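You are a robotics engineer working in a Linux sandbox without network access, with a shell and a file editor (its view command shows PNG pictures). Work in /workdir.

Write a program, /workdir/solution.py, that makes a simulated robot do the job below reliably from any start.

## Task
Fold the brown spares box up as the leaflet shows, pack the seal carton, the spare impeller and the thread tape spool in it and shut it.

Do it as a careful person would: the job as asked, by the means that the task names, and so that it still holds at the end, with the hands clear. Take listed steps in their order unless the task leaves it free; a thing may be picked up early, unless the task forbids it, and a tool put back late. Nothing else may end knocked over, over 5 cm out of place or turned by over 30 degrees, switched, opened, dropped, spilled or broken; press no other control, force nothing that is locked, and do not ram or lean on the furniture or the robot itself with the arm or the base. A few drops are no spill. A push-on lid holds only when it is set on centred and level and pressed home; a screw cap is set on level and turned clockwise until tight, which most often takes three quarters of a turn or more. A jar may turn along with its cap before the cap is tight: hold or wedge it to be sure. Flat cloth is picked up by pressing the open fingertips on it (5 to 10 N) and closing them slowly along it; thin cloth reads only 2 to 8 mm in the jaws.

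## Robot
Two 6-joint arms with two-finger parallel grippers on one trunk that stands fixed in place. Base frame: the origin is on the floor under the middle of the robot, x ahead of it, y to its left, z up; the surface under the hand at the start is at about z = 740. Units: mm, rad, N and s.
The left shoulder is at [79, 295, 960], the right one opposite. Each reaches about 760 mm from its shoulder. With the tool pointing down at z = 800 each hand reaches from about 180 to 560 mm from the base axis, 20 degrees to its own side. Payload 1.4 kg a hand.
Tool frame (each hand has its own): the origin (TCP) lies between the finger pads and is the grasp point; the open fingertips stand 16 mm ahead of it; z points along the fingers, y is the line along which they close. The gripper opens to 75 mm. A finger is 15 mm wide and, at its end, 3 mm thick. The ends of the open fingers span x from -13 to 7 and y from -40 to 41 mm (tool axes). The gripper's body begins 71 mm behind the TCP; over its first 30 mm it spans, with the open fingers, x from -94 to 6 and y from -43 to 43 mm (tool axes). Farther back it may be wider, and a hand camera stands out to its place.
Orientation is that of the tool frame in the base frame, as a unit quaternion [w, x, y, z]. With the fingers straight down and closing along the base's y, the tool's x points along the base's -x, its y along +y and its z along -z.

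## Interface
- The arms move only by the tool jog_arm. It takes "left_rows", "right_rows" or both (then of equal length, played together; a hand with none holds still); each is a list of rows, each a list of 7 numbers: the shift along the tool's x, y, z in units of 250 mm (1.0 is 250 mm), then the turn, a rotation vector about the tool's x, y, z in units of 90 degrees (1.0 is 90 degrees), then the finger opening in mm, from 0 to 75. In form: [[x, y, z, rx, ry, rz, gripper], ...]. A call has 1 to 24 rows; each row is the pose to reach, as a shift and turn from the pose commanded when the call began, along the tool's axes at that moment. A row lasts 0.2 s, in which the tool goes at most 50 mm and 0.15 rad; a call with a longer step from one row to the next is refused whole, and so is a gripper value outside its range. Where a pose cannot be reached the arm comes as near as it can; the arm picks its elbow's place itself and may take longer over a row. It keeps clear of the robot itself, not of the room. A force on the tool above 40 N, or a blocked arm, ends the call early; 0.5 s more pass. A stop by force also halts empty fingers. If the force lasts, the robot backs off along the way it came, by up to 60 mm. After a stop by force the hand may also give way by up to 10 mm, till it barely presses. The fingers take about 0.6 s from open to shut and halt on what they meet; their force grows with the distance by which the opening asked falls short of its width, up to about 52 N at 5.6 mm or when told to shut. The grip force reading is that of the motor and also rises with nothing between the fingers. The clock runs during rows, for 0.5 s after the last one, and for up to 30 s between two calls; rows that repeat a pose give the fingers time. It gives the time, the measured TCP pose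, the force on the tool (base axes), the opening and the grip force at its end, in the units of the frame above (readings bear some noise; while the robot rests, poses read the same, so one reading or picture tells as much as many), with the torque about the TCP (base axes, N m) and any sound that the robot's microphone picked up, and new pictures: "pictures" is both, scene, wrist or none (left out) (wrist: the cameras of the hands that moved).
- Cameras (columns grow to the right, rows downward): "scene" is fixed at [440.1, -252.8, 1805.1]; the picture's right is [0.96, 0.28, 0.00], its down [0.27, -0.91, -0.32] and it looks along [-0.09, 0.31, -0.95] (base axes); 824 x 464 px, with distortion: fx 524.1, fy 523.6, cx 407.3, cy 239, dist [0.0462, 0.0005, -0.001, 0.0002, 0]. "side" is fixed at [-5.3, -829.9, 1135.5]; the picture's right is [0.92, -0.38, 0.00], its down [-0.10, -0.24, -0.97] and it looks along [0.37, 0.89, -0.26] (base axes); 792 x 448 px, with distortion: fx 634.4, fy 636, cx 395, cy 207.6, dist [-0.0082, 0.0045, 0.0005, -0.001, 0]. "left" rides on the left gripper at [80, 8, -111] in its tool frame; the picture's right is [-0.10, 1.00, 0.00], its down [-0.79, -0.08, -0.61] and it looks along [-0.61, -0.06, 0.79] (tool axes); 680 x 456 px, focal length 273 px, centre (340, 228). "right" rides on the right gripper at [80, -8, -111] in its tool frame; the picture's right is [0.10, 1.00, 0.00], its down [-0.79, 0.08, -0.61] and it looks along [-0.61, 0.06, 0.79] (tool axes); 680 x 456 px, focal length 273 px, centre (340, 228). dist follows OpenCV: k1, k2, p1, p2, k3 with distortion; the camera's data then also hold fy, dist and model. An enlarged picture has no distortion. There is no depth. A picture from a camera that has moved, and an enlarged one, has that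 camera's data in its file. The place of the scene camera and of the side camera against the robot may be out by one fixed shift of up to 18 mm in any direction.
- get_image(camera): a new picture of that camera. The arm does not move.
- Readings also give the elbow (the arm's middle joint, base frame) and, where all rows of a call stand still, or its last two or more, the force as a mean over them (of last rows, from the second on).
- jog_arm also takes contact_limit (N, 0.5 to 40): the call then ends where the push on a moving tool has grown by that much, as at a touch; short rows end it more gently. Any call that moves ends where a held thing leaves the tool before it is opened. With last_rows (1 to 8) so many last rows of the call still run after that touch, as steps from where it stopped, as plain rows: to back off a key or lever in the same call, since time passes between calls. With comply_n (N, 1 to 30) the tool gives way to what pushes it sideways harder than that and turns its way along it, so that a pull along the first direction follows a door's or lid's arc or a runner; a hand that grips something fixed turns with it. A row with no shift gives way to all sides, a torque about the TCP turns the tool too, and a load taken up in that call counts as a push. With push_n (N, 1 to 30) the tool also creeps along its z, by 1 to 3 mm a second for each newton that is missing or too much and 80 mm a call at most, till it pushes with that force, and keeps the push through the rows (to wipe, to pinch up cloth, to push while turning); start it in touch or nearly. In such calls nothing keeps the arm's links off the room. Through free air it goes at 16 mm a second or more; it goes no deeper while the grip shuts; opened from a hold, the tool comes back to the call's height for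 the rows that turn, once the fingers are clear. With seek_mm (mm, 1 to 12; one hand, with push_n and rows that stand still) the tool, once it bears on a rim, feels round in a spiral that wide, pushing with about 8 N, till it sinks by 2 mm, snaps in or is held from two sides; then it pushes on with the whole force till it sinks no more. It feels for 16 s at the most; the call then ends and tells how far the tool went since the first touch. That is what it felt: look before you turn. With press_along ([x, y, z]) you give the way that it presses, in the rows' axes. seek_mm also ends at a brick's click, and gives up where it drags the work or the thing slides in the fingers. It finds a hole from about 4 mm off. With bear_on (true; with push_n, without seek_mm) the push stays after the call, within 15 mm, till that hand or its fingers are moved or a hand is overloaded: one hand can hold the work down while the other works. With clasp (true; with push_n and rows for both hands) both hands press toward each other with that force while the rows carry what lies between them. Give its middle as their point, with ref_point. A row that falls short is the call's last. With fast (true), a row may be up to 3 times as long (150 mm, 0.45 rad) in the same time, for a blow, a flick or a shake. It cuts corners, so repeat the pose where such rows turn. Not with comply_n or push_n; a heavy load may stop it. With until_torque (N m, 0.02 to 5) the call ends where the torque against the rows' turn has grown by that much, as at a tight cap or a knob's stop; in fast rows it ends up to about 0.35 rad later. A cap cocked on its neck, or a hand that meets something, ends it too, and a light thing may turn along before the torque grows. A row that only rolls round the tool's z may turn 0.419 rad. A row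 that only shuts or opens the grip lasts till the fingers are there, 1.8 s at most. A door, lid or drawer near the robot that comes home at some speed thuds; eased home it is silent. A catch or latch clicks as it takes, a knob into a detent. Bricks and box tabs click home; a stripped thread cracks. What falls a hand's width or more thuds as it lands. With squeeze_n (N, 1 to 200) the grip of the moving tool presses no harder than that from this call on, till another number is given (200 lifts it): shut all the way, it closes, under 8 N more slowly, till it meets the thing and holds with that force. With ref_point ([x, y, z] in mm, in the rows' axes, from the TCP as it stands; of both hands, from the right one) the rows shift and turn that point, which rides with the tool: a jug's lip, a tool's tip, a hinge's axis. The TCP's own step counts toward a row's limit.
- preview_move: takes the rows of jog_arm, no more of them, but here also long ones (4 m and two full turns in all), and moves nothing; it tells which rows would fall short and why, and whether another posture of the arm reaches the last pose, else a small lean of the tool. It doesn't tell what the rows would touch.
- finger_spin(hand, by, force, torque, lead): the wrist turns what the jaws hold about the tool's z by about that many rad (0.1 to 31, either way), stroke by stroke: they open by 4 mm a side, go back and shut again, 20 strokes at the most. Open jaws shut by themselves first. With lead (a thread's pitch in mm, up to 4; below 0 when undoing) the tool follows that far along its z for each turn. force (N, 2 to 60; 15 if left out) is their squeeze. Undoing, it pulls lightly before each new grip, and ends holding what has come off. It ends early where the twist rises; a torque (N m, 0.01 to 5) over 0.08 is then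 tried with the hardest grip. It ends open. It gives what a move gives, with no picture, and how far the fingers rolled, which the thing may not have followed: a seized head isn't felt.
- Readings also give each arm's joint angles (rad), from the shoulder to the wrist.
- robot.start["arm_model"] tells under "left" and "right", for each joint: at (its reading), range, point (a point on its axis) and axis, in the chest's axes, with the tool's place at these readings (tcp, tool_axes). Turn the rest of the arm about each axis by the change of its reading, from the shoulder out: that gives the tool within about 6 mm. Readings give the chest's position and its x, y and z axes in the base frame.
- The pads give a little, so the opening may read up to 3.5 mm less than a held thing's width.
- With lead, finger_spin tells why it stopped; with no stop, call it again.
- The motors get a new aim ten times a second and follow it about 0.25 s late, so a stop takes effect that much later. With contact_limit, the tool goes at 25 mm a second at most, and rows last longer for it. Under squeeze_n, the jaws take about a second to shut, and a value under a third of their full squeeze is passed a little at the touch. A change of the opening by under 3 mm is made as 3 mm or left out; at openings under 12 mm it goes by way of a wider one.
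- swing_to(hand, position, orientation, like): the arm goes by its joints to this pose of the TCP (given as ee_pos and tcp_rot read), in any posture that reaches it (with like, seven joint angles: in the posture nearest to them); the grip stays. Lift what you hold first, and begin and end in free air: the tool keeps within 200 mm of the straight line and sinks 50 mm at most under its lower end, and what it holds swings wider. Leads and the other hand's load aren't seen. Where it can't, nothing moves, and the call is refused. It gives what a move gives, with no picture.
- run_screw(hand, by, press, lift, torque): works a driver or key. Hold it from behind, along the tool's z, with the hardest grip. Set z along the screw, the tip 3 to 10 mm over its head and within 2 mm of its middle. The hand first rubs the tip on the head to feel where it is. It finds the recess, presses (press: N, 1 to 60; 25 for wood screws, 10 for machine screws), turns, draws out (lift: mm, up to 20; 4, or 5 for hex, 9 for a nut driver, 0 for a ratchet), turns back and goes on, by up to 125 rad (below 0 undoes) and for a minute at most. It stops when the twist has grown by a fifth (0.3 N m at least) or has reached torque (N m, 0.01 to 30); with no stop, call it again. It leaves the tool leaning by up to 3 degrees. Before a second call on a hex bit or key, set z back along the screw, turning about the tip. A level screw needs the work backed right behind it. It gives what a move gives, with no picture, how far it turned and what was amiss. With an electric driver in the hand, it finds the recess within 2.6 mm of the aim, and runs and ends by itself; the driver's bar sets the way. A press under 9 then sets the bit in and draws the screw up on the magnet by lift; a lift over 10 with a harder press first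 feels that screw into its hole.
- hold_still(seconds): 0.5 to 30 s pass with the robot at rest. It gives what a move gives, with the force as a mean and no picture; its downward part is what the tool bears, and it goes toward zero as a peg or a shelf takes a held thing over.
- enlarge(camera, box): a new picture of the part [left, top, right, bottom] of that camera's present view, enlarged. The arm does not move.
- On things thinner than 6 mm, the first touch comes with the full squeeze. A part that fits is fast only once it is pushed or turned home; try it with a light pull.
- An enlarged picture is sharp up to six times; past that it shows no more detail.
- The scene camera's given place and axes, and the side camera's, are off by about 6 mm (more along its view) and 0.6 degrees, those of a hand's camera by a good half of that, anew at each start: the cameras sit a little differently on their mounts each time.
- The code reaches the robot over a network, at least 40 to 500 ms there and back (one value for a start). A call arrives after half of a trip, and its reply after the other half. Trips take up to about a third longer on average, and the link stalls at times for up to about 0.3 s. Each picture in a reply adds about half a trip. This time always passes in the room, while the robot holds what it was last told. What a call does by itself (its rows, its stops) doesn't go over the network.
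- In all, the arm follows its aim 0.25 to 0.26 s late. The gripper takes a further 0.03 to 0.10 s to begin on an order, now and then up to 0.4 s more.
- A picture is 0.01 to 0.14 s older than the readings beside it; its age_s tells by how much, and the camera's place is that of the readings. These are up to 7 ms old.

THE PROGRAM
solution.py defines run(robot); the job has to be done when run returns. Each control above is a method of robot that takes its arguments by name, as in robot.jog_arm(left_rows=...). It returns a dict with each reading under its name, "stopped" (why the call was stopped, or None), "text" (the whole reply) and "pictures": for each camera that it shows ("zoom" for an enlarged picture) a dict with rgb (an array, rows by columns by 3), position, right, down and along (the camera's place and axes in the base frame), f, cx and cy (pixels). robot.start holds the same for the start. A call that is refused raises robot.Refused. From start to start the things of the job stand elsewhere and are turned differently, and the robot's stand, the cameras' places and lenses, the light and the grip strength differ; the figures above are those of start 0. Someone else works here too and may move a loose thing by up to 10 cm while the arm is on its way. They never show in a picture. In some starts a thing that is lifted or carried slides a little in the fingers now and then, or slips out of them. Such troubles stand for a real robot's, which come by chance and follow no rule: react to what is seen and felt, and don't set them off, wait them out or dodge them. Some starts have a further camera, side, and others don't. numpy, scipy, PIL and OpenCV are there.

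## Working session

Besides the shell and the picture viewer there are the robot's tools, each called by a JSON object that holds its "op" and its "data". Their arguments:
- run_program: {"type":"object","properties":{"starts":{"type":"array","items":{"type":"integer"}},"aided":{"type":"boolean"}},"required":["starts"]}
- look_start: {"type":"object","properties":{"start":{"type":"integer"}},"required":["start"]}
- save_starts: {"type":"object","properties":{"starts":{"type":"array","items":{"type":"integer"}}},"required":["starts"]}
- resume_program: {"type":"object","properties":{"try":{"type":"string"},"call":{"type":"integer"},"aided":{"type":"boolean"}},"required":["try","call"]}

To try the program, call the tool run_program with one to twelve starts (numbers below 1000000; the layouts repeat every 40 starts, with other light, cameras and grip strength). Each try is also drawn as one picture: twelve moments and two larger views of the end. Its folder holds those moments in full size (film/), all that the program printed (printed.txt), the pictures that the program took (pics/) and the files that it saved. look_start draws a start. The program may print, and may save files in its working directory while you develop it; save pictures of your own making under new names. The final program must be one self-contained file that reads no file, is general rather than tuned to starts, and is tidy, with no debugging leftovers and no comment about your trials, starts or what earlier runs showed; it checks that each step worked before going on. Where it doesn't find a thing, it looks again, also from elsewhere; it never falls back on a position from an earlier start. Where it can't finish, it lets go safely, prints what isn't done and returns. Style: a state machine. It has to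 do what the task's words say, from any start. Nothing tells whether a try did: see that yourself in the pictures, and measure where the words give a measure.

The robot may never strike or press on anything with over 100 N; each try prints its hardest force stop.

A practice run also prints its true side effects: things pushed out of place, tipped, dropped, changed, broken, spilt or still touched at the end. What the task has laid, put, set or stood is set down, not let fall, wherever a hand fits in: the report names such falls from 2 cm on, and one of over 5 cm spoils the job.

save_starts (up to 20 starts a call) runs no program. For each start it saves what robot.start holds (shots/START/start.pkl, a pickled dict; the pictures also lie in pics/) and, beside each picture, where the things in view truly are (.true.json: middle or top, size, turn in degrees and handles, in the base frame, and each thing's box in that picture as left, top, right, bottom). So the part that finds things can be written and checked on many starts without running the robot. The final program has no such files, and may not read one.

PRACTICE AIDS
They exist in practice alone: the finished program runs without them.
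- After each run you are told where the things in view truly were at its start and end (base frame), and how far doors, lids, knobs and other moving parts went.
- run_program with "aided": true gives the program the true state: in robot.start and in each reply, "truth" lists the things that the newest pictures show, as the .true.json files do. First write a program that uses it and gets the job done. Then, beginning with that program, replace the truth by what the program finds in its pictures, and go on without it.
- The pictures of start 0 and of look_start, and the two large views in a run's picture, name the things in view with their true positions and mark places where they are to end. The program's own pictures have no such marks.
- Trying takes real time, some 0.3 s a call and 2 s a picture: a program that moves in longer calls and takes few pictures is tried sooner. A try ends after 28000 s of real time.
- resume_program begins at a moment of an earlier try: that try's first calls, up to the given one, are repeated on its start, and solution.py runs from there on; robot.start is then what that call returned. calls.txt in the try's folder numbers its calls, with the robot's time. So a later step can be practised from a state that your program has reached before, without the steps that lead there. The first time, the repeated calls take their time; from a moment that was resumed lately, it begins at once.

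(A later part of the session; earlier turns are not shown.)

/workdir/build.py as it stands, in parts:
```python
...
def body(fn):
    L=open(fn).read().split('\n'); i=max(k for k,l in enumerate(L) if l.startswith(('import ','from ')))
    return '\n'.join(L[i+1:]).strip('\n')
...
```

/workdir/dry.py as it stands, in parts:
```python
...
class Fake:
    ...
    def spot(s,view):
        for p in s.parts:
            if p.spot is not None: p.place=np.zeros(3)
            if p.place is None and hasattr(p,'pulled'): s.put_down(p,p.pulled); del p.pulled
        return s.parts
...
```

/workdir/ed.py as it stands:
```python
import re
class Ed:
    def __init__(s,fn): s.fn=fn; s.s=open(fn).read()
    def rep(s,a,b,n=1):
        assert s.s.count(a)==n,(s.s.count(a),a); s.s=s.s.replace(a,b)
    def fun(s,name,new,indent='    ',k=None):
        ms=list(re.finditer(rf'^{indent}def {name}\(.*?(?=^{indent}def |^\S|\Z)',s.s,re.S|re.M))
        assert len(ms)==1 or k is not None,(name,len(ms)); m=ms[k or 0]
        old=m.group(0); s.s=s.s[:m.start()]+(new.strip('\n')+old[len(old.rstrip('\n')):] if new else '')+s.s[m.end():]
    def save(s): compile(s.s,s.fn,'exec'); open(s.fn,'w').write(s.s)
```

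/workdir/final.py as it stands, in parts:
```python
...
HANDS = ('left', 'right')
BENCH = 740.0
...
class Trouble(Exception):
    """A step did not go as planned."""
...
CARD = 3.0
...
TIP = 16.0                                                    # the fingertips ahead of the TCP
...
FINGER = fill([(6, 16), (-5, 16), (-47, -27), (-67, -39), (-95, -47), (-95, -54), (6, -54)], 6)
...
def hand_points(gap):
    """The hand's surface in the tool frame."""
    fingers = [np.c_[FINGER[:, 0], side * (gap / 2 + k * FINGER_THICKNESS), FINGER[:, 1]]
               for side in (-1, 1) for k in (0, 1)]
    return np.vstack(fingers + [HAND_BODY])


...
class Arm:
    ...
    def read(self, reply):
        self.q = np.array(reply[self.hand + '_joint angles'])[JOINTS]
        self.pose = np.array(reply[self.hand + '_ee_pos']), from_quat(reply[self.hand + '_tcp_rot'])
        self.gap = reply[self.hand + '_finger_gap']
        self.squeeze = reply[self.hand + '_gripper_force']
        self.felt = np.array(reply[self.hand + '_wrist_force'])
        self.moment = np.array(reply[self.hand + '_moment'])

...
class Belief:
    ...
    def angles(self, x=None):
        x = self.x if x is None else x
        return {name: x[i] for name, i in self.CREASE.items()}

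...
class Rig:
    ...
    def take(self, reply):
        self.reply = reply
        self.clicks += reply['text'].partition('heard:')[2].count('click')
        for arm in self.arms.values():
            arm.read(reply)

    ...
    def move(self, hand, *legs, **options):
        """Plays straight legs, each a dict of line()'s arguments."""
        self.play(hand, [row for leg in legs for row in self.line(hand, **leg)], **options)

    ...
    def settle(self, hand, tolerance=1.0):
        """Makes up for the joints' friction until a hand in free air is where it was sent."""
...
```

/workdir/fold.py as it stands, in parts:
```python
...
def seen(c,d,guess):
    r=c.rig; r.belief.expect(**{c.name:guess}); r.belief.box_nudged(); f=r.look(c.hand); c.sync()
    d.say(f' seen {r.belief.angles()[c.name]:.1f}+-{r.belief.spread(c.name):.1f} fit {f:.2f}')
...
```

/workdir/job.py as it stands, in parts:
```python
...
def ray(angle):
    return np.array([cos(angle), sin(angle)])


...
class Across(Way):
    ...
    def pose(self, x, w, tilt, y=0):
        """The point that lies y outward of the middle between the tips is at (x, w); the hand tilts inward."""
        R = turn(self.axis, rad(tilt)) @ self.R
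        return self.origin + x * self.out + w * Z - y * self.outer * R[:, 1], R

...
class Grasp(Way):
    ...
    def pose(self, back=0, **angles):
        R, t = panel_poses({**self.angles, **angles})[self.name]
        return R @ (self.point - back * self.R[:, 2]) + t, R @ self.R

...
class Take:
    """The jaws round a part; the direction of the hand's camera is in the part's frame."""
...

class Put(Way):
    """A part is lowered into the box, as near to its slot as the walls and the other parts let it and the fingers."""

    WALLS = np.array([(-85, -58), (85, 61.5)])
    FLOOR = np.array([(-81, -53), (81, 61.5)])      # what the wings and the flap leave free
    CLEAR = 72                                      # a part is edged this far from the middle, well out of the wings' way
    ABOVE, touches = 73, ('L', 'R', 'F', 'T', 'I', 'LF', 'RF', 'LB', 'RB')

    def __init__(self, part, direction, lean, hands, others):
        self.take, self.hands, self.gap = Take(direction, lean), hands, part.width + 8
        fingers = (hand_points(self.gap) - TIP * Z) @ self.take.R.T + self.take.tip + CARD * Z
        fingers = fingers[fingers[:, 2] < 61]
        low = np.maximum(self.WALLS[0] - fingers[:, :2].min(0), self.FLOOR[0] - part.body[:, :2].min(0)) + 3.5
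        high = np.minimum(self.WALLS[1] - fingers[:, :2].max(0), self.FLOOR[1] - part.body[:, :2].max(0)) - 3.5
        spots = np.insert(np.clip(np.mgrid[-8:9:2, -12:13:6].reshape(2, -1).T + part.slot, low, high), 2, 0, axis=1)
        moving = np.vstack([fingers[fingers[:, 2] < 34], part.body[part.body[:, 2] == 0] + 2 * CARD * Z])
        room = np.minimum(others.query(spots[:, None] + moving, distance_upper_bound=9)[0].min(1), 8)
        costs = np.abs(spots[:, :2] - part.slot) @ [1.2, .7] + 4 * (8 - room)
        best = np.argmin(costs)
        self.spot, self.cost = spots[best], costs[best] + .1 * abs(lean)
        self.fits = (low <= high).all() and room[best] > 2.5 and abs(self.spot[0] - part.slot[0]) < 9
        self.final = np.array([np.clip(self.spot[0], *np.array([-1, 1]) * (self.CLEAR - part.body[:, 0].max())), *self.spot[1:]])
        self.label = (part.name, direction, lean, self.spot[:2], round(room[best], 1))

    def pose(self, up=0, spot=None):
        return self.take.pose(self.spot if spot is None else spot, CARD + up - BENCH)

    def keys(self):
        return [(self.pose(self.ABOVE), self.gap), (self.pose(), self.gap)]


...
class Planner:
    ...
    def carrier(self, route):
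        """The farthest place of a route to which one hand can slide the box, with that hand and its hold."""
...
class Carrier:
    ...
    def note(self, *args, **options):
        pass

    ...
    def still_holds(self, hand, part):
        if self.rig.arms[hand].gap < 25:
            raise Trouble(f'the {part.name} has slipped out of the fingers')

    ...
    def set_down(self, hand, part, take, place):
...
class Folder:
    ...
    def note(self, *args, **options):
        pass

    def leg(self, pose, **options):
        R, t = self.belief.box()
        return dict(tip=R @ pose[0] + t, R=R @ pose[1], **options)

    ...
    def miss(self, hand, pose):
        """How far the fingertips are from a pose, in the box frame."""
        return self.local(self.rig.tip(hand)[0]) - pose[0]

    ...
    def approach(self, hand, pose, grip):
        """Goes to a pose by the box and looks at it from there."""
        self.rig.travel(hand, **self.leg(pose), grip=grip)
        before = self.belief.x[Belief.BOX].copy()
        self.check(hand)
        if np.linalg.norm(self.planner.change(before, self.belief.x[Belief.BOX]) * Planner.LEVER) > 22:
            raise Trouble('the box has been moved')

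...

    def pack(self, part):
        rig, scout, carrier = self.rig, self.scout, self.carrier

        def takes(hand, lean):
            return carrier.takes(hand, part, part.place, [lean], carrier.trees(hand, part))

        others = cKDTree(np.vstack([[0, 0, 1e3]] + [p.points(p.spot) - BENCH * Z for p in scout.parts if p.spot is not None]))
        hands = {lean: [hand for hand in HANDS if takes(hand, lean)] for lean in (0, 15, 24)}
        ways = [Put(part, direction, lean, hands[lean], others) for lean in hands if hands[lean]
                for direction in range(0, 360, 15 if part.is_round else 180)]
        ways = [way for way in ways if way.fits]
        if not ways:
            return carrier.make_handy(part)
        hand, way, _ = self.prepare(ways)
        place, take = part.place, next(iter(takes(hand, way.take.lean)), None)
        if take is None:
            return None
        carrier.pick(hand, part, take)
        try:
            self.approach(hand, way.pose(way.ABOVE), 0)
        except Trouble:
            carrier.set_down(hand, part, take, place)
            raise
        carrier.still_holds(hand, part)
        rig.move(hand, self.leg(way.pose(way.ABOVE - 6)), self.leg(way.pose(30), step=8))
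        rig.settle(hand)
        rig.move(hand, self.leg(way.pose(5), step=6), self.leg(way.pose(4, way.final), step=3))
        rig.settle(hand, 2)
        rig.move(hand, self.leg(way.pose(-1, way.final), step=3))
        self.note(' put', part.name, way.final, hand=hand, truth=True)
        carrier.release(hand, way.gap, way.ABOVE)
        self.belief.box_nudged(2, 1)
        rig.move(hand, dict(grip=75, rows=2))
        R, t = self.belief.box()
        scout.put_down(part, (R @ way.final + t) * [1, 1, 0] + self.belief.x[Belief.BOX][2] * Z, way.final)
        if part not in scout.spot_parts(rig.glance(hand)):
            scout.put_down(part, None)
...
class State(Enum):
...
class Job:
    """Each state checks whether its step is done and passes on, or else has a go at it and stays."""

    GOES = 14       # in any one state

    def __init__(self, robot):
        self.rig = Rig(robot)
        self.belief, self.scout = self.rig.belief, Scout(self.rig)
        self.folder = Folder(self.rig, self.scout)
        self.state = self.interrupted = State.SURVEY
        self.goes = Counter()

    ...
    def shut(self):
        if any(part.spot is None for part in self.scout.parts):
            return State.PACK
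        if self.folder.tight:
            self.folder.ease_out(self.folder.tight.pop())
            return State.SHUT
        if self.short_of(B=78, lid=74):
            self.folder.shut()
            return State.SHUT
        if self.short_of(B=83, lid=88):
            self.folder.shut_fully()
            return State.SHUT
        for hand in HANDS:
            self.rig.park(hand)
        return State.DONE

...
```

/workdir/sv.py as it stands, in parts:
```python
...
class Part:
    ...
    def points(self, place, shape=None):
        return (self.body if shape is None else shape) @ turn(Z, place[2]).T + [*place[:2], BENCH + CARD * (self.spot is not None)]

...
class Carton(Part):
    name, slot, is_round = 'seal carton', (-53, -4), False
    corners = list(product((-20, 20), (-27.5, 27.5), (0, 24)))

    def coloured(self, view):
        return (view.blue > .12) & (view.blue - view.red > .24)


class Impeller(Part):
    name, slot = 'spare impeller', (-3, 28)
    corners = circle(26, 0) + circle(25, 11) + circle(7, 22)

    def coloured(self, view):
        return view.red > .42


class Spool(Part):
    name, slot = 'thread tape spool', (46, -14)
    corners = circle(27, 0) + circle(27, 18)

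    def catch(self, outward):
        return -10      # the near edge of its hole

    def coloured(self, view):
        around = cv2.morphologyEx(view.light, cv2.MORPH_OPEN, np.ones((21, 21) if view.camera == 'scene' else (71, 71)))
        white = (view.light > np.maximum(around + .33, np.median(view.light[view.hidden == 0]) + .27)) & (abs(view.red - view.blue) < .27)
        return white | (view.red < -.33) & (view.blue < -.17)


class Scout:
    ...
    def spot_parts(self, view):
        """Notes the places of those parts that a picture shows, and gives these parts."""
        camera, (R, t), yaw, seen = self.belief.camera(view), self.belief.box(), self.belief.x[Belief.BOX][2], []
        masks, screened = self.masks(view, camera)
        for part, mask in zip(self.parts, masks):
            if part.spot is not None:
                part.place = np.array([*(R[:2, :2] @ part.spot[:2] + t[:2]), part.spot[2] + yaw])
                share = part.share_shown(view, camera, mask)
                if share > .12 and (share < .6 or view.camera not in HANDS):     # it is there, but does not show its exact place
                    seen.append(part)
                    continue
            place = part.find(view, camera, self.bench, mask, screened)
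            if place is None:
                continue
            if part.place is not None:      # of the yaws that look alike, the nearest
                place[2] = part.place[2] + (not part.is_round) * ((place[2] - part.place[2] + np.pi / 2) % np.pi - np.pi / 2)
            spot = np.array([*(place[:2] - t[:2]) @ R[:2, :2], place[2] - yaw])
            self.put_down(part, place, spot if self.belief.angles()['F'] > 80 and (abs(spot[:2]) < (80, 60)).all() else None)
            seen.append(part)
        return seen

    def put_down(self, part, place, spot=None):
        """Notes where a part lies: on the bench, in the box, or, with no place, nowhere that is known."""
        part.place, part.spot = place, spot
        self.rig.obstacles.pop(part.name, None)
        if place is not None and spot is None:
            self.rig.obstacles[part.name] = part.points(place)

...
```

View /workdir/m.png

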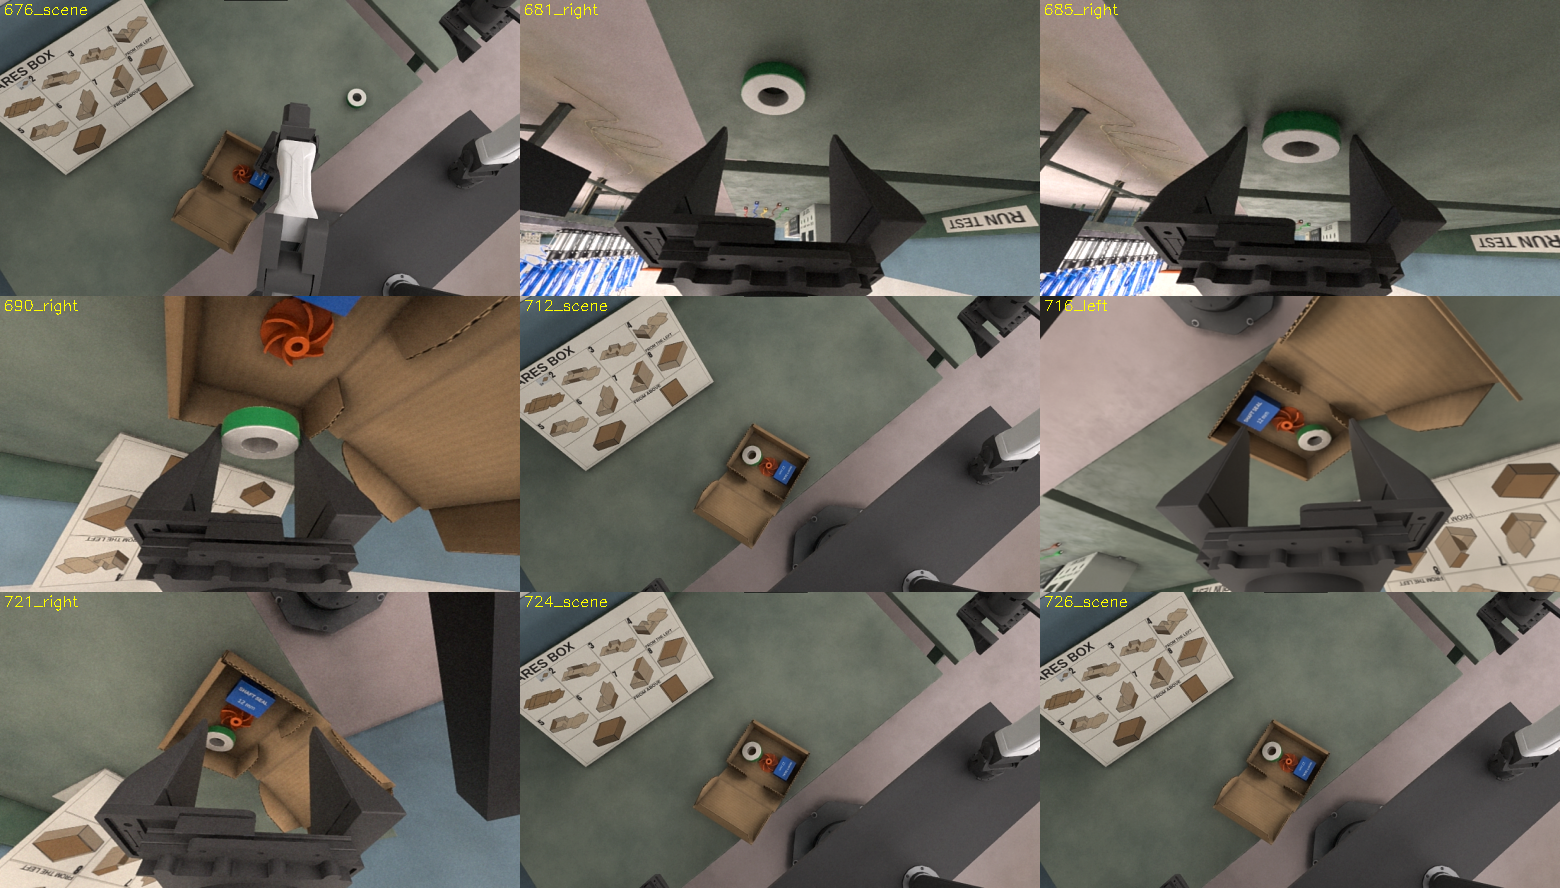

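```bash
cd /workdir && sed -n 1,58p job.py && sed -n 374,562p job.py
```

```text
from collections import Counter
from enum import Enum
from itertools import compress, islice, product
from scipy.ndimage import distance_transform_edt
from scipy.sparse import csr_matrix
from scipy.sparse.csgraph import dijkstra
from core import *
from sv import *

# ---------------------------------------------------------------- ways of laying a hand on the box
# A pose is the place of the fingertips and the tool's axes, in the box frame.

FLAT_WIDTH = {'L': 54.7, 'R': 54.7, 'F': 55, 'I': 52.6, 'flap': 46.1, 'LW': 46, 'RW': 46}


def sin(angle):
    return np.sin(rad(angle))


def cos(angle):
    return np.cos(rad(angle))


def heading(angle):
    return np.array([cos(angle), sin(angle), 0])


def ray(angle):
    return np.array([cos(angle), sin(angle)])


def between(a, b, step):
    """Values from after a up to b, no more than step apart."""
    return np.linspace(a, b, int(abs(b - a) / step) + 2)[1:]


def filled_in(path, count):
    """So many rows from each row of a table to the next."""
    return [row for a, b in zip(path, path[1:]) for row in np.linspace(a, b, count + 1)[1:]]


def springs_back_to(angle):
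    """Where a crease comes to rest after it was held at this angle."""
    return 0.635 * angle - 6


class Way:
    """One way to do a step: its cost, its telling poses with their finger openings, and the panels it touches."""

    cost, hands, touches = 0, HANDS, ()
    rests = both_halves([(62, -50), (62, 50)])      # points that need the bench under them
    held = None     # how many of the poses are taken while the other hand holds the box
    outcomes = ()   # crease angles that it may leave behind when it goes wrong
    raised = [(0, 0, 1e4)]      # points of the panels that it moves toward the holding arm

    def keys(self):
        raise NotImplementedError

class Planner:
    """Finds a hand and a way for a step, a place for the box at which there is one, and a route to that place."""

    AXES = np.arange(220, 680, 20), np.arange(-380, 580, 20), rad(np.arange(0, 360, 10))
    CORNER, VOXEL, VOXELS = np.array([-100, -800, BENCH]), 8, (140, 200, 48)
    LEVER = np.array([1, 1, 170])       # a turn of one radian counts as so many millimetres

    def __init__(self, rig, scout):
        self.rig, self.belief, self.scout = rig, rig.belief, scout
        self.resting = {hand: arm.chain.surface(arm.chain.solve(*rig.REST[hand]), 75, KEPT_CLEAR) for hand, arm in rig.arms.items()}
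        self.field = self.things = None
        self.chosen, self.failed = [], []       # hands with the first poses of their ways

    def note_failure(self):
        self.failed, self.chosen = self.failed + self.chosen, []

    def failures(self, hand, way):
        """How often much the same way has gone wrong."""
        return sum(hand == h and np.linalg.norm(way.tips[0] - w.tips[0]) < 25 and np.trace(way.turns[0].T @ w.turns[0]) > 2.98 for h, w in self.failed)

    def voxels(self, points):
        return tuple(np.moveaxis(np.clip((points - self.CORNER) / self.VOXEL + .5, 0, np.array(self.VOXELS) - 1).astype(int), -1, 0))

    def map_room(self):
        """Maps how far each point lies from the robot's trunk and from the things on the bench."""
        empty, self.things = np.ones(self.VOXELS, bool), cKDTree(np.vstack([self.CORNER, *self.rig.obstacles.values()]))
        empty[self.voxels(self.things.data)] = False
        points = np.moveaxis(np.indices(self.VOXELS), 0, -1) * self.VOXEL + self.CORNER
        self.field = np.minimum(distance_transform_edt(empty) * self.VOXEL, trunk_distance(points))

    def room(self, points, places):
        """How far points that go with the box stay from all else."""
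        R, t = place_frames(places)
        return self.field[self.voxels(points @ R.transpose(0, 2, 1) + t[:, None])].min(1)

    def on_bench(self, places, points, margin):
        R, t = place_frames(places)
        return ((R[:, :2, :2] @ np.transpose(points)).min(2) + t[:, :2] > self.scout.bench[0] + margin).all(1)

    def free(self, places):
        """How much room the box has at these places; none where it would not lie safely on the bench."""
        points = panel_points(self.belief.angles())
        points = np.vstack([points[::60], outline_of(points), outline_of(points[points[:, 2] < 12], 20)])
        return np.where(self.on_bench(places, PANELS['base'][3] + PANELS['B'][3], -30), self.room(points, places), -1)

    def clear_of_box(self, ways):
        """Those ways in which the hand keeps off the panels that it is not to touch."""
        angles, trees, kept = self.belief.angles(), {}, []
        for way in ways:
            if way.touches not in trees:
                points = panel_points(angles, [name for name in NAMES if name not in way.touches])
                trees[way.touches] = cKDTree(np.vstack([points[points[:, 2] > 12], [0, 0, 1e4]]))
            poses, way.gaps = zip(*way.keys())
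            way.tips, way.turns = map(np.array, zip(*poses))
            hands = np.array([(hand_points(gap) - TIP * Z) @ R.T + tip for (tip, R), gap in zip(poses, way.gaps)])
            way.points, way.while_held = hands.reshape(-1, 3), hands[:way.held].reshape(-1, 3)
            room = trees[way.touches].query(way.points, distance_upper_bound=20)[0].min()
            if room > 6 and hands[:, -len(HAND_BODY):, 2].min() > 10:
                way.penalty = way.cost + 20 - min(room, 20)
                way.outline = np.vstack([outline_of(way.points[way.points[:, 2] < top]) for top in (way.points[:, 2].min() + 25, 125, 999)
                                         if top > way.points[:, 2].min()])
                kept.append(way)
        return kept

    def pair(self, ways, holding):
        """Notes for each way which holds leave it room."""
        for way in ways:
            tree = cKDTree(way.while_held)
            way.holds = np.array([tree.query(hold.points[::3], distance_upper_bound=30)[0].min() > 22 for hold in holding], bool)

    def joints(self, hand, way, places):
        R, t = place_frames(places)
        q, slack = self.rig.arms[hand].chain.inverse(way.tips @ R.transpose(0, 2, 1) + t[:, None], R[:, None] @ way.turns,
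                                                     self.belief.offsets(hand))
        return q, slack.min(1)

    def reaches(self, hand, ways, places, wanted):
        """For each way and place, whether the hand gets there."""
        good = np.zeros((len(ways), len(places)), bool)
        for row, way in zip(good, ways):
            left = np.flatnonzero(self.on_bench(places, way.rests, 100 * wanted - 5) & (hand in way.hands and self.failures(hand, way) < 2))
            left = left[self.joints(hand, way, places[left])[1] > wanted]
            row[left] = self.room(way.outline, places[left]) > 8 + 70 * wanted
        return good

    def ranked(self, hand, ways, place, avoid, wanted):
        """The ways that this hand can take at a place, the best first, each with its worth and the arm's joints."""
        trees = self.things, cKDTree(avoid)
        tried = [(way, *self.joints(hand, way, place)) for way, good in zip(ways, self.reaches(hand, ways, place, wanted)) if good[0]]
        tried = [(min(100 * slack[0], 30) - way.penalty - 15 * self.failures(hand, way), way, q[0]) for way, q, slack in tried]
        for worth, way, q in sorted(tried, key=lambda entry: -entry[0])[:20]:
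            room = min(self.rig.clearance(hand, k, gap, trees, False) for k, gap in zip(q, way.gaps))
            if room > 8 + 70 * wanted + 6 * self.failures(hand, way):
                yield worth + min(room - 30, 0), way, q

    def at(self, place, ways, holding, wanted):
        """The working hand, its way and the other hand's hold; or None."""
        place, choices = np.atleast_2d(place), []
        (R,), (t,) = place_frames(place)
        for hand in HANDS:
            for worth, way, q in islice(self.ranked(hand, ways, place, self.resting[other(hand)], wanted), 3):
                if not holding:
                    choices.append((worth, hand, way, None))
                    continue
                swept = np.vstack([self.rig.arms[hand].chain.surface(k, gap, KEPT_CLEAR) for k, gap in zip(q[:way.held], way.gaps)])
                raised, holder = cKDTree(way.raised @ R.T + t), self.rig.arms[other(hand)].chain
                fitting = ((min(worth, hold_worth), hand, way, hold)
                           for hold_worth, hold, k in self.ranked(other(hand), list(compress(holding, way.holds)), place, swept, wanted)
                           if raised.query(holder.surface(k[-1], 10), distance_upper_bound=20)[0].min() > 14)
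                choices += islice(fitting, 3)
        return max(choices, key=lambda choice: choice[0])[1:] if choices else None

    def change(self, start, goal):
        change = goal - start
        change[..., 2] = (change[..., 2] + np.pi) % (2 * np.pi) - np.pi
        return change

    def standing_sides(self):
        return [name for name in 'LR' if self.belief.angles()[name] > 48]

    def routes(self):
        """The cost of sliding the box to each place of a grid, and each place's forerunner. Only a standing side turns it."""
        here, turns = self.belief.x[Belief.BOX], (-1, 0, 1) if self.standing_sides() else (0,)
        self.grid = np.stack(np.meshgrid(*self.AXES, indexing='ij'), -1).reshape(-1, 3) + [0, 0, here[2]]
        room, shape = self.free(self.grid), [len(axis) for axis in self.AXES]
        reached = np.min([np.linalg.norm(self.grid[:, :2] - arm.chain.foot[:2], axis=1) for arm in self.rig.arms.values()], 0) < 640
        distance = np.linalg.norm(self.change(here, self.grid) * self.LEVER, axis=1)
        usable = reached & (room >= np.minimum(max(self.free(here[None])[0], 0) + distance / 8 - 4, 14))
        cells, index = np.indices(shape).reshape(3, -1).T, np.arange(len(room))
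        near = np.flatnonzero(usable & (distance < 45) & np.isin((cells[:, 2] + 1) % shape[2] - 1, turns))
        links = [(np.full(len(near), len(room)), near, distance[near] + 1)]
        for step in product((-1, 0, 1), (-1, 0, 1), turns):
            to = np.ravel_multi_index((cells + step).T, shape, mode=('clip', 'clip', 'wrap'))
            keep = usable & usable[to] & (to != index)
            length = np.linalg.norm(self.change(self.grid[keep], self.grid[to[keep]]) * self.LEVER, axis=1)
            links.append((index[keep], to[keep], length * np.interp(room[to[keep]], [10, 35], [3, 1])))
        source, target, cost = map(np.concatenate, zip(*links))
        cost, before = dijkstra(csr_matrix((cost, (source, target)), (len(room) + 1,) * 2), indices=len(room), return_predecessors=True)
        return np.where(room > 16, cost[:-1], np.inf), before

    def station(self, ways, holding, wanted):
        """A route to the nearest place at which one of the ways can be taken, or None."""
        cost, before = self.routes()
        order = np.argsort(cost)[:np.isfinite(cost).sum()]
        failed = np.full((1, 3), 1e4)
        for cells in np.array_split(order, len(order) // 1000 + 1):
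            good = np.zeros(len(cells), bool)
            for hand in HANDS:
                works = self.reaches(hand, ways, self.grid[cells], wanted)
                left = np.flatnonzero(works.any(0))
                held = not holding or np.array([way.holds for way in ways]) @ self.reaches(other(hand), holding, self.grid[cells[left]], wanted)
                good[left] |= (works[:, left] & held).any(0)
            for cell in cells[good]:
                if len(failed) > 60 or np.linalg.norm(self.change(self.grid[cell], failed) * self.LEVER, axis=1).min() < 38:
                    continue
                if self.at(self.grid[cell], ways, holding, wanted):
                    route = [cell]
                    while before[route[0]] < len(self.grid):
                        route.insert(0, before[route[0]])
                    return list(self.grid[route])
                failed = np.vstack([failed, self.grid[cell]])
        return None

    def path(self, goal):
        """Places on the straight way from where the box is to the goal."""
        start = self.belief.x[Belief.BOX]
        change = self.change(start, goal)
        return start + np.linspace(0, 1, int(np.linalg.norm(change * self.LEVER) / 14) + 2)[:, None] * change

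    def carrier(self, route):
        """The farthest place of a route to which one hand can slide the box, with that hand and its hold."""
        holding = self.clear_of_box(handles(self.standing_sides(), self.belief.angles()) or holds(25))
        for goal in route[::-1]:
            path = self.path(goal)
            room = self.free(path)
            if goal is not route[0] and room.min() < min(room[0] - 5, 12):
                continue
            tried = [(hand, way, *self.joints(hand, way, path)) for hand in HANDS for way in holding]
            tried = [(way.penalty + 15 * self.failures(hand, way) - min(100 * slack.min(), 30), hand, way, q) for hand, way, q, slack in tried
                     if slack.min() > .08 and self.room(way.outline, path).min() > 13]
            for _, hand, way, q in sorted(tried, key=lambda entry: entry[0])[:12]:
                trees = self.things, cKDTree(self.resting[other(hand)])
                if min(self.rig.clearance(hand, k, way.GAP, trees, False) for k in q[::3, 1]) > 12:
                    self.chosen = [(hand, way)]
                    return goal, hand, way
        raise Trouble('neither hand can slide the box')


# ---------------------------------------------------------------- the steps
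```

```bash
cd /workdir && sed -n 175,214p core.py && sed -n 629,880p core.py
```

```text
# ---------------------------------------------------------------- the arms

TIP = 16.0                                                    # the fingertips ahead of the TCP
STIFFNESS = np.array([80, 80, 80, 10, 10, 10.])               # N m / rad
FRICTION = np.array([4.3, 10.4, 7.9, 7.4, 7, 6.7]) * 1e-3     # rad that a moving joint trails
BACKLASH = np.array([2.5, 0.8, 0, 0, 0, 0]) * 1e-3            # rad that a link trails its motor
FLEX = np.array([1.2, 1.8, 0.8, 4, 4, 4]) * 1e-3              # rad / N m between motor and link
JOINTS = [0, 1, 3, 4, 5, 6]
LINKS = (34, 36, 30, 38)                                      # radii of the links from the wrist to the upper arm
KEPT_CLEAR = (44, 64, 60, 60)                                 # and what the robot keeps clear round them

FINGER = fill([(6, 16), (-5, 16), (-47, -27), (-67, -39), (-95, -47), (-95, -54), (6, -54)], 6)
FINGER_THICKNESS = np.interp(-FINGER[:, 1], [-16, 10, 53], [2, 7, 23])
HAND_BODY = np.vstack([
    shell([-95, -42, -85], [8, 42, -54], 14), shell([75, -22, -133], [103, 22, -103], 14),
    shell([-20, -8, -128], [75, 8, -114], 16),
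    [(-43 + 30 * np.cos(a), 30 * np.sin(a), z) for a in np.arange(0, 6.2, .52) for z in range(-150, -84, 16)]])
BALL = np.array([[np.sqrt(1 - z * z) * np.cos(2.4 * i), np.sqrt(1 - z * z) * np.sin(2.4 * i), z]
                 for i, z in enumerate(np.linspace(-.96, .96, 24))])


def other(hand):
    return HANDS[hand == 'left']


def hand_points(gap):
    """The hand's surface in the tool frame."""
    fingers = [np.c_[FINGER[:, 0], side * (gap / 2 + k * FINGER_THICKNESS), FINGER[:, 1]]
               for side in (-1, 1) for k in (0, 1)]
    return np.vstack(fingers + [HAND_BODY])


def trunk_distance(points):
    """How far points lie from the robot's trunk and its shelf."""
    x, z = points[..., 0], points[..., 2]
    shelf = np.hypot(np.maximum(x - SHELF_FRONT, 0), z - np.clip(z, SHELF_BOTTOM, SHELF_TOP))
    return np.minimum(shelf, np.where(z < SHELF_BOTTOM + 5, x - 70, 99))


class Rig:
    """Both arms, moved in true coordinates, and the cameras."""

    REST = {'left': (np.array([250, 450, 960.]), upright(-X)), 'right': (np.array([250, -480, 960.]), upright(-X))}
    PART_SQUEEZE = 20
    MOST_GIVE, MOST_LAG = .13, 84       # how far a joint and the tool may be held back before the arm counts as blocked

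    def __init__(self, robot):
        self.robot, self.belief = robot, Belief()
        self.arms = {hand: Arm(robot.start, hand) for hand in HANDS}
        self.reply = robot.start
        self.obstacles, self.clicks, self.last_moved = {}, 0, HANDS[0]

    def take(self, reply):
        self.reply = reply
        self.clicks += reply['text'].partition('heard:')[2].count('click')
        for arm in self.arms.values():
            arm.read(reply)

    def joints(self, hand):
        """The true joint angles."""
        arm = self.arms[hand]
        return arm.q + self.belief.offsets(hand) + arm.bend(arm.q, arm.force, arm.pose[0])[0]

    def tip(self, hand):
        return self.arms[hand].chain.tip(self.joints(hand))

    def solve(self, hand, tip, R, margin=.03):
        return self.arms[hand].chain.solve(tip, R, margin, self.belief.offsets(hand))

    def aim(self, hand):
        """The true joint angles that the arm was last sent to."""
        arm = self.arms[hand]
        return self.joints(hand) if arm.aim is None else arm.aim + self.belief.offsets(hand)

    def view(self, picture, camera):
        view = View(picture, camera)
        if camera in HANDS:
            arm = self.arms[camera]
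            view.chain, view.q = arm.chain, self.joints(camera) - self.belief.offsets(camera)
            view.mount, view.mount_axes = arm.pose[1].T @ (view.place - arm.pose[0]), view.axes @ arm.pose[1]
            eye = view.mount + self.belief.x[Belief.MOUNT[camera]][:3], view.mount_axes
            finger = np.array([(6, 0, 16), (6, 3, 16), (-5, 0, 16), (-47, 0, -27), (-95, 0, -47), (8, 11, -15),
                               (9, 26, -53), (9, 0, -58), (-95, 26, -54), (9, 24, -66)]) + arm.gap / 2 * Y
            for points in (finger, finger * [1, -1, 1], shell([-95, -45, -100], [10, 45, -54], 200)):
                view.hide_hull(points, *eye)
            if arm.load is not None:
                view.hide_hull(arm.load, *eye)
        for hand, arm in self.arms.items():
            if hand != camera:
                view.hide(arm.chain.surface(self.joints(hand), arm.gap, LINKS), *self.belief.camera(view), 14)
        view.hide_shelf(*self.belief.camera(view))
        return view

    def glance(self, hand):
        """A picture from a hand's camera."""
        view = self.view(self.robot.get_image(camera=hand)['pictures'][hand], hand)
        if self.arms[hand].gap > 74:
            self.belief.see_fingers(view)
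        self.belief.renew(Belief.PLAY[hand], 0, [.002, .003, .003, .004, .004, .004])
        return view

    def overview(self):
        return self.view(self.robot.get_image(camera='scene')['pictures']['scene'], 'scene')

    def row(self, hand, q, grip, force, at):
        """The command that brings the links to q while the point `at` pushes with `force`."""
        arm = self.arms[hand]
        aim = q - self.belief.offsets(hand)
        if arm.aim is not None:
            arm.sense = np.clip(arm.sense + (aim - arm.aim) / .003, -1, 1)
        arm.aim, arm.force, arm.grip = aim, force, grip
        give, (p, _, points, axes) = arm.bend(q, force, at)[1], arm.chain.links(q)
        arm.eased = 1 / max(1, np.abs(give).max() / self.MOST_GIVE, np.linalg.norm(give @ np.cross(axes, p - points)) / self.MOST_LAG)
        beyond, give = arm.bend(q, force * arm.eased, at)
        return (*arm.chain.links(aim - beyond + give + FRICTION * arm.sense + arm.trim)[:2], grip)

    def line(self, hand, tip=None, R=None, grip=None, force=None, step=20, rows=1, point=(0, 0, 0)):
        """Rows along a straight line; what is left out stays. `point` is the one that pushes, from the tips in the tool's axes."""
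        arm, q = self.arms[hand], self.aim(hand)
        (tip0, R0), grip0, force0 = arm.chain.tip(q), arm.grip, arm.force
        shift = np.zeros(3) if tip is None else tip - tip0
        spin = np.zeros(3) if R is None else log_rot(R @ R0.T)
        more = np.zeros(3) if force is None else force - force0
        wider = 0 if grip is None else grip - grip0
        count = int(np.ceil(max(rows, np.linalg.norm(shift) / step, np.linalg.norm(spin) / .09, np.linalg.norm(more) / 4)))
        out = []
        for s in np.arange(1, count + 1) / count:
            t, Rs = tip0 + s * shift, exp_rot(s * spin) @ R0
            q = self.solve(hand, t, Rs, -.02)
            if q is None:
                raise Trouble(f'the {hand} hand cannot reach {t.round()}')
            out.append(self.row(hand, q, grip0 + s * wider, force0 + s * more, t + Rs @ point))
        return out

    def play(self, hand, rows, **options):
        """Sends rows to an arm, in steps and calls that are not too long."""
        arm, self.last_moved = self.arms[hand], hand
        while rows:
            steps = []
            for (p0, R0, *_), (p, R, grip) in zip([arm.command] + rows, rows):
                spin = log_rot(R @ R0.T)
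                count = int(max(np.linalg.norm(p - p0) / 45, np.linalg.norm(spin) / .135)) + 1
                steps += [(p0 + s * (p - p0), exp_rot(s * spin) @ R0, grip) for s in np.arange(1, count + 1) / count]
            (p0, R0), part, rows = arm.command, steps[:24], steps[24:]
            self.take(self.robot.jog_arm(**options, **{hand + '_rows': [
                [*map(float, R0.T @ (p - p0) / 250), *map(float, log_rot(R0.T @ R) / rad(90)), float(np.clip(grip, 0, 75))]
                for p, R, grip in part]}))
            arm.command = part[-1][:2]
            stop = self.reply['stopped'] or ('out of reach' if 'out of reach' in self.reply['text'] else '')
            if not stop:
                continue
            second = self.arms[other(hand)]     # a stop sets the commands of both arms to their poses
            wanted, arm.command, second.command = second.command, arm.pose, second.pose
            arm.exact = second.exact = False
            if 'left the tool' not in stop:     # which is also said of card that shifts between the fingers
                arm.rest()
                second.rest()
                raise Trouble(f'a move was stopped: {stop}')
            if second.force.any():
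                self.play(second.hand, [(*wanted, second.grip)] * 2)
                self.last_moved = hand
            row = re.search(r'row (\d+)', stop)
            rows = part[min(int(row.group(1)) if row else 24, len(part) - 1):] + rows

    def move(self, hand, *legs, **options):
        """Plays straight legs, each a dict of line()'s arguments."""
        self.play(hand, [row for leg in legs for row in self.line(hand, **leg)], **options)

    def make_exact(self, hand):
        """Rows count from the last command, which a stop leaves in doubt; a swing on the spot sets it anew."""
        arm = self.arms[hand]
        place, R = arm.command
        with suppress(self.robot.Refused):
            self.take(self.robot.swing_to(hand=hand, position=place.tolist(), like=self.reply[hand + '_joint angles'],
                                          orientation=np.roll(Rotation.from_matrix(R).as_quat(), 1).tolist()))
            arm.exact = not self.reply['stopped']

    def settle(self, hand, tolerance=1.0):
        """Makes up for the joints' friction until a hand in free air is where it was sent."""
        arm, q = self.arms[hand], self.aim(hand)
        tip, _ = arm.chain.tip(q)
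        _, _, points, axes = arm.chain.links(q)
        levers = np.linalg.norm(np.cross(axes, tip - points), axis=1)
        for _ in range(6):
            if np.linalg.norm(self.tip(hand)[0] - tip) < tolerance:
                break
            error = q - self.joints(hand)
            error[np.abs(error) * levers < .35 * tolerance] = 0
            sense = np.where(error, np.sign(error), arm.sense)
            arm.trim = np.clip(arm.trim + error - .15 * FRICTION * (sense - arm.sense), -.025, .025)
            arm.sense = sense
            self.play(hand, [self.row(hand, q, arm.grip, arm.force, tip)] * 2)

    def touch_down(self, hand):
        """Lowers a hand in steps until the bench bears it."""
        arm, heights = self.arms[hand], [np.inf, self.tip(hand)[0][2]]
        for _ in range(9):
            self.shift(hand, -4 * Z)
            heights.append(self.tip(hand)[0][2])
            if heights[-3] - heights[-1] < 2.5 or heights[-2] - heights[-1] < 1.5 and arm.felt[2] > 3:
                break

    def shift(self, hand, *moves):
        """Moves a hand slowly on from where it was last sent."""
        tips = self.arms[hand].chain.tip(self.aim(hand))[0] + np.cumsum(moves, 0)
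        self.move(hand, *(dict(tip=tip, step=3) for tip in tips), dict())

    def surroundings(self, hand):
        """Trees of all that a hand has to keep clear of: the things, and the other arm."""
        arm, (R, t) = self.arms[other(hand)], self.belief.box()
        return (cKDTree(np.vstack([panel_points(self.belief.angles()) @ R.T + t, *self.obstacles.values()])),
                cKDTree(arm.chain.surface(self.aim(other(hand)), arm.gap, KEPT_CLEAR)))

    def clearance(self, hand, q, gap, trees, bench=True):
        arm = self.arms[hand]
        points, wider = (arm.chain.surface(q, gap, radii) for radii in (LINKS[:3], KEPT_CLEAR))
        if arm.load is not None:
            p, R = arm.chain.links(q)[:2]
            points = np.vstack([points, arm.load @ R.T + p])
        room = [tree.query(p, distance_upper_bound=40)[0].min() for tree, p in zip(trees, (points, wider))]
        room.append(trunk_distance(points).min())
        if room[-1] < 50:       # the robot goes by its readings when it keeps clear of itself
            room.append(trunk_distance(arm.chain.surface(q - self.belief.offsets(hand), gap)).min() - 3)
        return min(*room, points[:, 2].min() - BENCH if bench else 40, 40)

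    def travel(self, hand, tip, R, grip):
        """Takes a hand through free air to a pose."""
        arm = self.arms[hand]
        if not arm.exact:
            self.make_exact(hand)
        start, goal = self.aim(hand), arm.chain.solve(tip, R)
        if goal is None:
            raise Trouble(f'the {hand} hand cannot reach {tip.round()}')
        trees, gap, arm.trim = self.surroundings(hand), max(grip, arm.gap), np.zeros(6)
        ends = [(arm.chain.tip(q)[0], self.clearance(hand, q, gap, trees)) for q in (start, goal)]

        def steps(a, b, size):
            return np.linspace(a, b, int(np.abs(b - a).max() / size) + 2)[1:]

        def free(a, b, margin):
            for q in steps(a, b, .05):
                here = arm.chain.tip(q)[0]
                wanted = min([margin] + [room - 2 + margin / 150 * np.linalg.norm(here - end) for end, room in ends])
                if self.clearance(hand, q, gap, trees) < wanted:
                    return False
            return True

        def raised(q, by):
            t, Rq = arm.chain.tip(q)
            for way in (Z, unit(Z - Rq[:, 2]), -Rq[:, 2]):
                up = self.solve(hand, t + by * way, Rq)
                if up is not None:
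                    return up
            return q - by / 400 * np.array([0, 1, 0, 0, 0, 0])

        routes = [[]] + [[raised(start, a), raised(goal, b)] for a, b in ((40, 40), (90, 40), (40, 90), (100, 100), (170, 170))]
        random, offsets = np.random.default_rng(0), self.belief.offsets(hand)
        routes += [[r[0], raised((r[0] + r[1]) / 2, 60) + random.normal(0, .25, 6), r[1]] for r in routes[1:] * 8]
        for margin, via in [(25, via) for via in routes[:14]] + [(margin, via) for margin in (16, 9) for via in routes]:
            route = [start] + [np.clip(q - offsets, arm.chain.low + .04, arm.chain.high - .04) + offsets for q in via] + [goal]
            if all(free(a, b, margin) for a, b in zip(route, route[1:])):
                path = [q for a, b in zip(route, route[1:]) for q in steps(a, b, .055)]
                return self.play(hand, [self.row(hand, q, grip, np.zeros(3), tip) for q in path + [goal]],
                                 squeeze_n=200 if arm.load is None else self.PART_SQUEEZE)
        raise Trouble(f'the {hand} hand finds no free way to {tip.round()}')

    def park(self, hand):
        tip, R = self.REST[hand]
        if np.linalg.norm(self.tip(hand)[0] - tip) > 40:
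            self.travel(hand, tip, R, 75)

    def dwell(self, seconds):
        self.take(self.robot.hold_still(seconds=seconds))

    def back_off(self, hand):
        """Sets down what a hand carries, lets go and draws the fingers out."""
        arm = self.arms[hand]
        if arm.load is not None and arm.gap > 15:
            with suppress(Trouble):
                self.move(hand, dict(tip=self.tip(hand)[0] * [1, 1, 0] + (BENCH + 5) * Z, step=5), contact_limit=8)
        arm.load, arm.aim = None, None
        tip, R = self.tip(hand)
        if tip[2] > BENCH + 200:
            return
        with suppress(Trouble):
            self.move(hand, dict(force=0 * Z, rows=2), dict(grip=min(arm.gap + (26 if arm.gap < 36 else 10), 75), rows=4), squeeze_n=200)
        away = unit((tip - self.tip(other(hand))[0]) * [1, 1, 0])
        for aside, way in product((0, .4, 1), (-R[:, 2], unit(Z - R[:, 2]), Z)):
            if self.solve(hand, tip + 60 * (way + aside * away), R) is not None:
                with suppress(Trouble):
                    return self.move(hand, dict(tip=tip + 60 * (way + aside * away), step=8))
```

```bash
cd /workdir && for f in core sv job; do cp $f.py ${f}_17.py; done && cat > e1.py <<'EOF'
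from ed import Ed
e=Ed('job.py')
s=open('job.py').read()
a=s.index('class Put(Way):'); b=s.index('    def pose(self, up=0, spot=None):')
e.rep(s[a:b],'''class Put(Way):
    """A part is lowered where it and the fingers have the most room, and is then edged over the floor toward its slot."""

    WALLS = np.array([(-85, -58), (85, 63)])
    SHIFTS = np.mgrid[-10:11:2, -24:25:2].reshape(2, -1).T
    ABOVE, touches = 73, ('L', 'R', 'F', 'T', 'I', 'LF', 'RF', 'LB', 'RB')

    def __init__(self, part, direction, lean, hands, others):
        self.take, self.hands, self.gap = Take(direction, lean), hands, part.width + 8
        shut, spots = self.fingers(part.width, 61), part.slot + self.SHIFTS
        final = np.clip(part.slot, self.WALLS[0] - shut.min((0, 1)), self.WALLS[1] - shut.max((0, 1)))
        moving = np.vstack([*self.fingers(self.gap - 4, 61), part.body[:, :2]])
        to_walls = np.minimum(spots + moving.min(0) - self.WALLS[0], self.WALLS[1] - spots - moving.max(0)).min(1)
        to_parts = np.min([to_walls] + [gap_between(shape, fixed, spots) for fixed in others
                                        for shape in (*self.fingers(self.gap, 24), part.body[:, :2])], 0)
        costs = 3 * (9 - to_walls).clip(0) + 2 * (6 - to_parts).clip(0) + .1 * np.abs(spots - final).sum(1) + 99 * (to_walls < 5)
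        best = np.argmin(costs)
        self.spot, self.final = np.array([*spots[best], 0]), np.array([*final, 0])
        self.cost = costs[best] + np.abs(final - part.slot) @ [1.2, .7] + .1 * abs(lean)
        self.fits = to_walls[best] >= 5 and abs(final[0] - part.slot[0]) < 2 and abs(final[1] - part.slot[1]) < 14
        self.label = (part.name, direction, lean, self.spot[:2], self.final[:2], round(to_walls[best], 1), round(to_parts[best], 1))

    def fingers(self, gap, height):
        """Each finger up to a height, as seen from above."""
        finger = (hand_points(gap)[:4 * len(FINGER)] - TIP * Z).reshape(2, -1, 3) @ self.take.R.T + self.take.tip + CARD * Z
        return finger[:, finger[0, :, 2] < height, :2]

''')
e.rep('''class Way:
''','''def gap_between(moving, fixed, shifts):
    """How far a convex shape in the plane stays from another one at each of its shifts; less than 0 where they overlap."""
    normals = ray(np.arange(0, 360, 15))
    return (shifts @ normals + (moving @ normals).min(0) - (fixed @ normals).max(0)).max(1)


class Way:
''')
e.rep('''        others = cKDTree(np.vstack([[0, 0, 1e3]] + [p.points(p.spot) - BENCH * Z for p in scout.parts if p.spot is not None]))
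''','''        others = [packed.points(packed.spot)[:, :2] for packed in scout.parts if packed.spot is not None]
''')
e.rep('''            self.approach(hand, way.pose(way.ABOVE), 0)
        except Trouble:
            carrier.set_down(hand, part, take, place)
            raise
        carrier.still_holds(hand, part)
        rig.move(hand, self.leg(way.pose(way.ABOVE - 6)), self.leg(way.pose(30), step=8))
        rig.settle(hand)
        rig.move(hand, self.leg(way.pose(5), step=6), self.leg(way.pose(4, way.final), step=3))
        rig.settle(hand, 2)
''','''            self.approach(hand, way.pose(way.ABOVE), 0)
            carrier.still_holds(hand, part)
            self.lower(hand, way)
        except Trouble:
            carrier.still_holds(hand, part)
            carrier.set_down(hand, part, take, place)
            raise
        rig.move(hand, self.leg(way.pose(4, way.final), step=3))
        rig.settle(hand, 2)
''')
e.rep('''    def pack(self, part):
        rig, scout, carrier''','''    def lower(self, hand, way):
        """Lowers a part into the box in stages, and takes it out again if the hand comes to rest on a wall."""
        self.rig.move(hand, self.leg(way.pose(way.ABOVE - 6)))
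        for up in (45, 28, 5):
            self.rig.move(hand, self.leg(way.pose(up), step=6), dict())
            if self.miss(hand, way.pose(up))[2] > (9 if up > 5 else 20):
                self.rig.move(hand, self.leg(way.pose(way.ABOVE), step=8))
                raise Trouble('something keeps the hand from coming down into the box')
            if up > 5:
                self.rig.settle(hand, 1.5)
            self.note('  lower', up, self.miss(hand, way.pose(up)))

    def pack(self, part):
        rig, scout, carrier''')
e.rep('''        if any(part.spot is None for part in self.scout.parts):
            return State.PACK
        if self.folder.tight:''','''        if self.folder.tight:''')
e.rep("GOES = 14 ","GOES = 20 ")
e.save()
e=Ed('sv.py')
e.rep("'seal carton', (-53, -4), False","'seal carton', (-52, -12), False")
e.rep("'spare impeller', (-3, 28)","'spare impeller', (-2, 29)")
e.rep("'thread tape spool', (46, -14)","'thread tape spool', (43, -16)")
e.rep('''            self.put_down(part, place, spot if self.belief.angles()['F'] > 80 and (abs(spot[:2]) < (80, 60)).all() else None)
            seen.append(part)
''','''            inside = self.belief.angles()['F'] > 80 and (abs(spot[:2]) < (80, 60)).all()
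            if inside or part.spot is None:     # a packed part is sought outside only once it has been missed in the box
                self.put_down(part, place, spot if inside else None)
                seen.append(part)
''')
e.save()
EOF
python e1.py && cat > t1.py <<'EOF'
from job import *
P=[Impeller(),Carton(),Spool()]; others=[]
for p in P:
    ways=[Put(p,d,l,HANDS,others) for l in (0,15,24) for d in range(0,360,30 if p.is_round else 180)]
    for w in ways:
        if w.fits or not p.is_round: print(w.label[1:],round(w.cost),w.fits)
    print()
    p.spot=np.array([*p.slot,0.])
    if p is P[0]: p.spot[1]=18
    others.append(p.points(p.spot)[:,:2])
EOF
python t1.py | sed 's/array//g;s/np.float64//g'
```

```text
(0, 0, ([-2,  7]), ([-2.        , 18.61395349]), (9.6), (9.6)) 8 True
(90, 0, ([-2, 27]), ([-2., 29.]), (10.0), (10.0)) 0 True
(180, 0, ([-2,  7]), ([-2.        , 18.61395349]), (9.6), (9.6)) 8 True
(0, 15, ([-2,  7]), ([-2.        , 17.96899225]), (9.0), (9.0)) 10 True
(60, 15, ([-2, 13]), ([-2.        , 24.18349028]), (10.2), (10.2)) 6 True
(90, 15, ([-2, 27]), ([-2., 29.]), (10.0), (10.0)) 2 True
(120, 15, ([-2, 13]), ([-2.        , 24.18349028]), (10.2), (10.2)) 6 True
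(180, 15, ([-2,  7]), ([-2.        , 17.96899225]), (9.0), (9.0)) 10 True
(270, 15, ([-2, 17]), ([-2.        , 26.66015274]), (9.7), (9.7)) 4 True
(0, 24, ([-2,  7]), ([-2.        , 17.96899225]), (9.0), (9.0)) 11 True
(60, 24, ([-2,  7]), ([-2.        , 18.00794665]), (10.0), (10.0)) 11 True
(90, 24, ([-2, 27]), ([-2., 29.]), (10.0), (10.0)) 3 True
(120, 24, ([-2,  7]), ([-2.        , 18.00794665]), (10.0), (10.0)) 11 True
(180, 24, ([-2,  7]), ([-2.        , 17.96899225]), (9.0), (9.0)) 11 True
(210, 24, ([-2,  5]), ([-2.        , 16.80134988]), (9.3), (9.3)) 12 True
(240, 24, ([-2,  9]), ([-2.        , 20.85262669]), (10.9), (10.9)) 9 True
(270, 24, ([-2, 27]), ([-2., 29.]), (9.2), (9.2)) 3 True
(300, 24, ([-2,  9]), ([-2.        , 20.85262669]), (10.9), (10.9)) 9 True
(330, 24, ([-2,  5]), ([-2.        , 16.80134988]), (9.3), (9.3)) 12 True

(0, 0, ([-42, -12]), ([-12.4, -12. ]), (-29.6), (-29.6)) 336 False
(180, 0, ([-56,   0]), ([-52., -12.]), (9.0), (6.8)) 2 True
(0, 15, ([-42,  -2]), ([-48.66015274, -11.46899225]), (6.7), (-6.0)) 39 False
(180, 15, ([-54,   0]), ([-52.        , -11.46899225]), (9.5), (6.0)) 3 True
(0, 24, ([-50,   0]), ([-52.        , -11.46899225]), (8.2), (2.0)) 15 True
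(180, 24, ([-50,   0]), ([-52.        , -11.46899225]), (9.0), (2.0)) 12 True

(0, 0, ([49, -2]), ([ 43.        , -12.61395349]), (8.6), (1.5)) 14 True
(0, 15, ([49,  0]), ([ 43.        , -11.96899225]), (9.0), (1.0)) 16 True
(30, 15, ([39,  6]), ([43.        , -4.90709846]), (5.7), (-11.3)) 55 True
(180, 15, ([41, -2]), ([ 43.        , -11.96899225]), (7.7), (-5.5)) 32 True
(330, 15, ([37,  0]), ([43.        , -8.72458781]), (7.0), (-9.9)) 46 True
(0, 24, ([49,  0]), ([ 43.        , -11.96899225]), (9.0), (1.0)) 17 True
(150, 24, ([33,  0]), ([ 42.35262669, -10.93532447]), (8.4), (-13.4)) 49 True
(180, 24, ([49,  0]), ([ 43.        , -11.96899225]), (9.0), (1.0)) 17 True
(210, 24, ([33,  6]), ([42.35262669, -5.15913603]), (8.2), (-16.0)) 59 True
```

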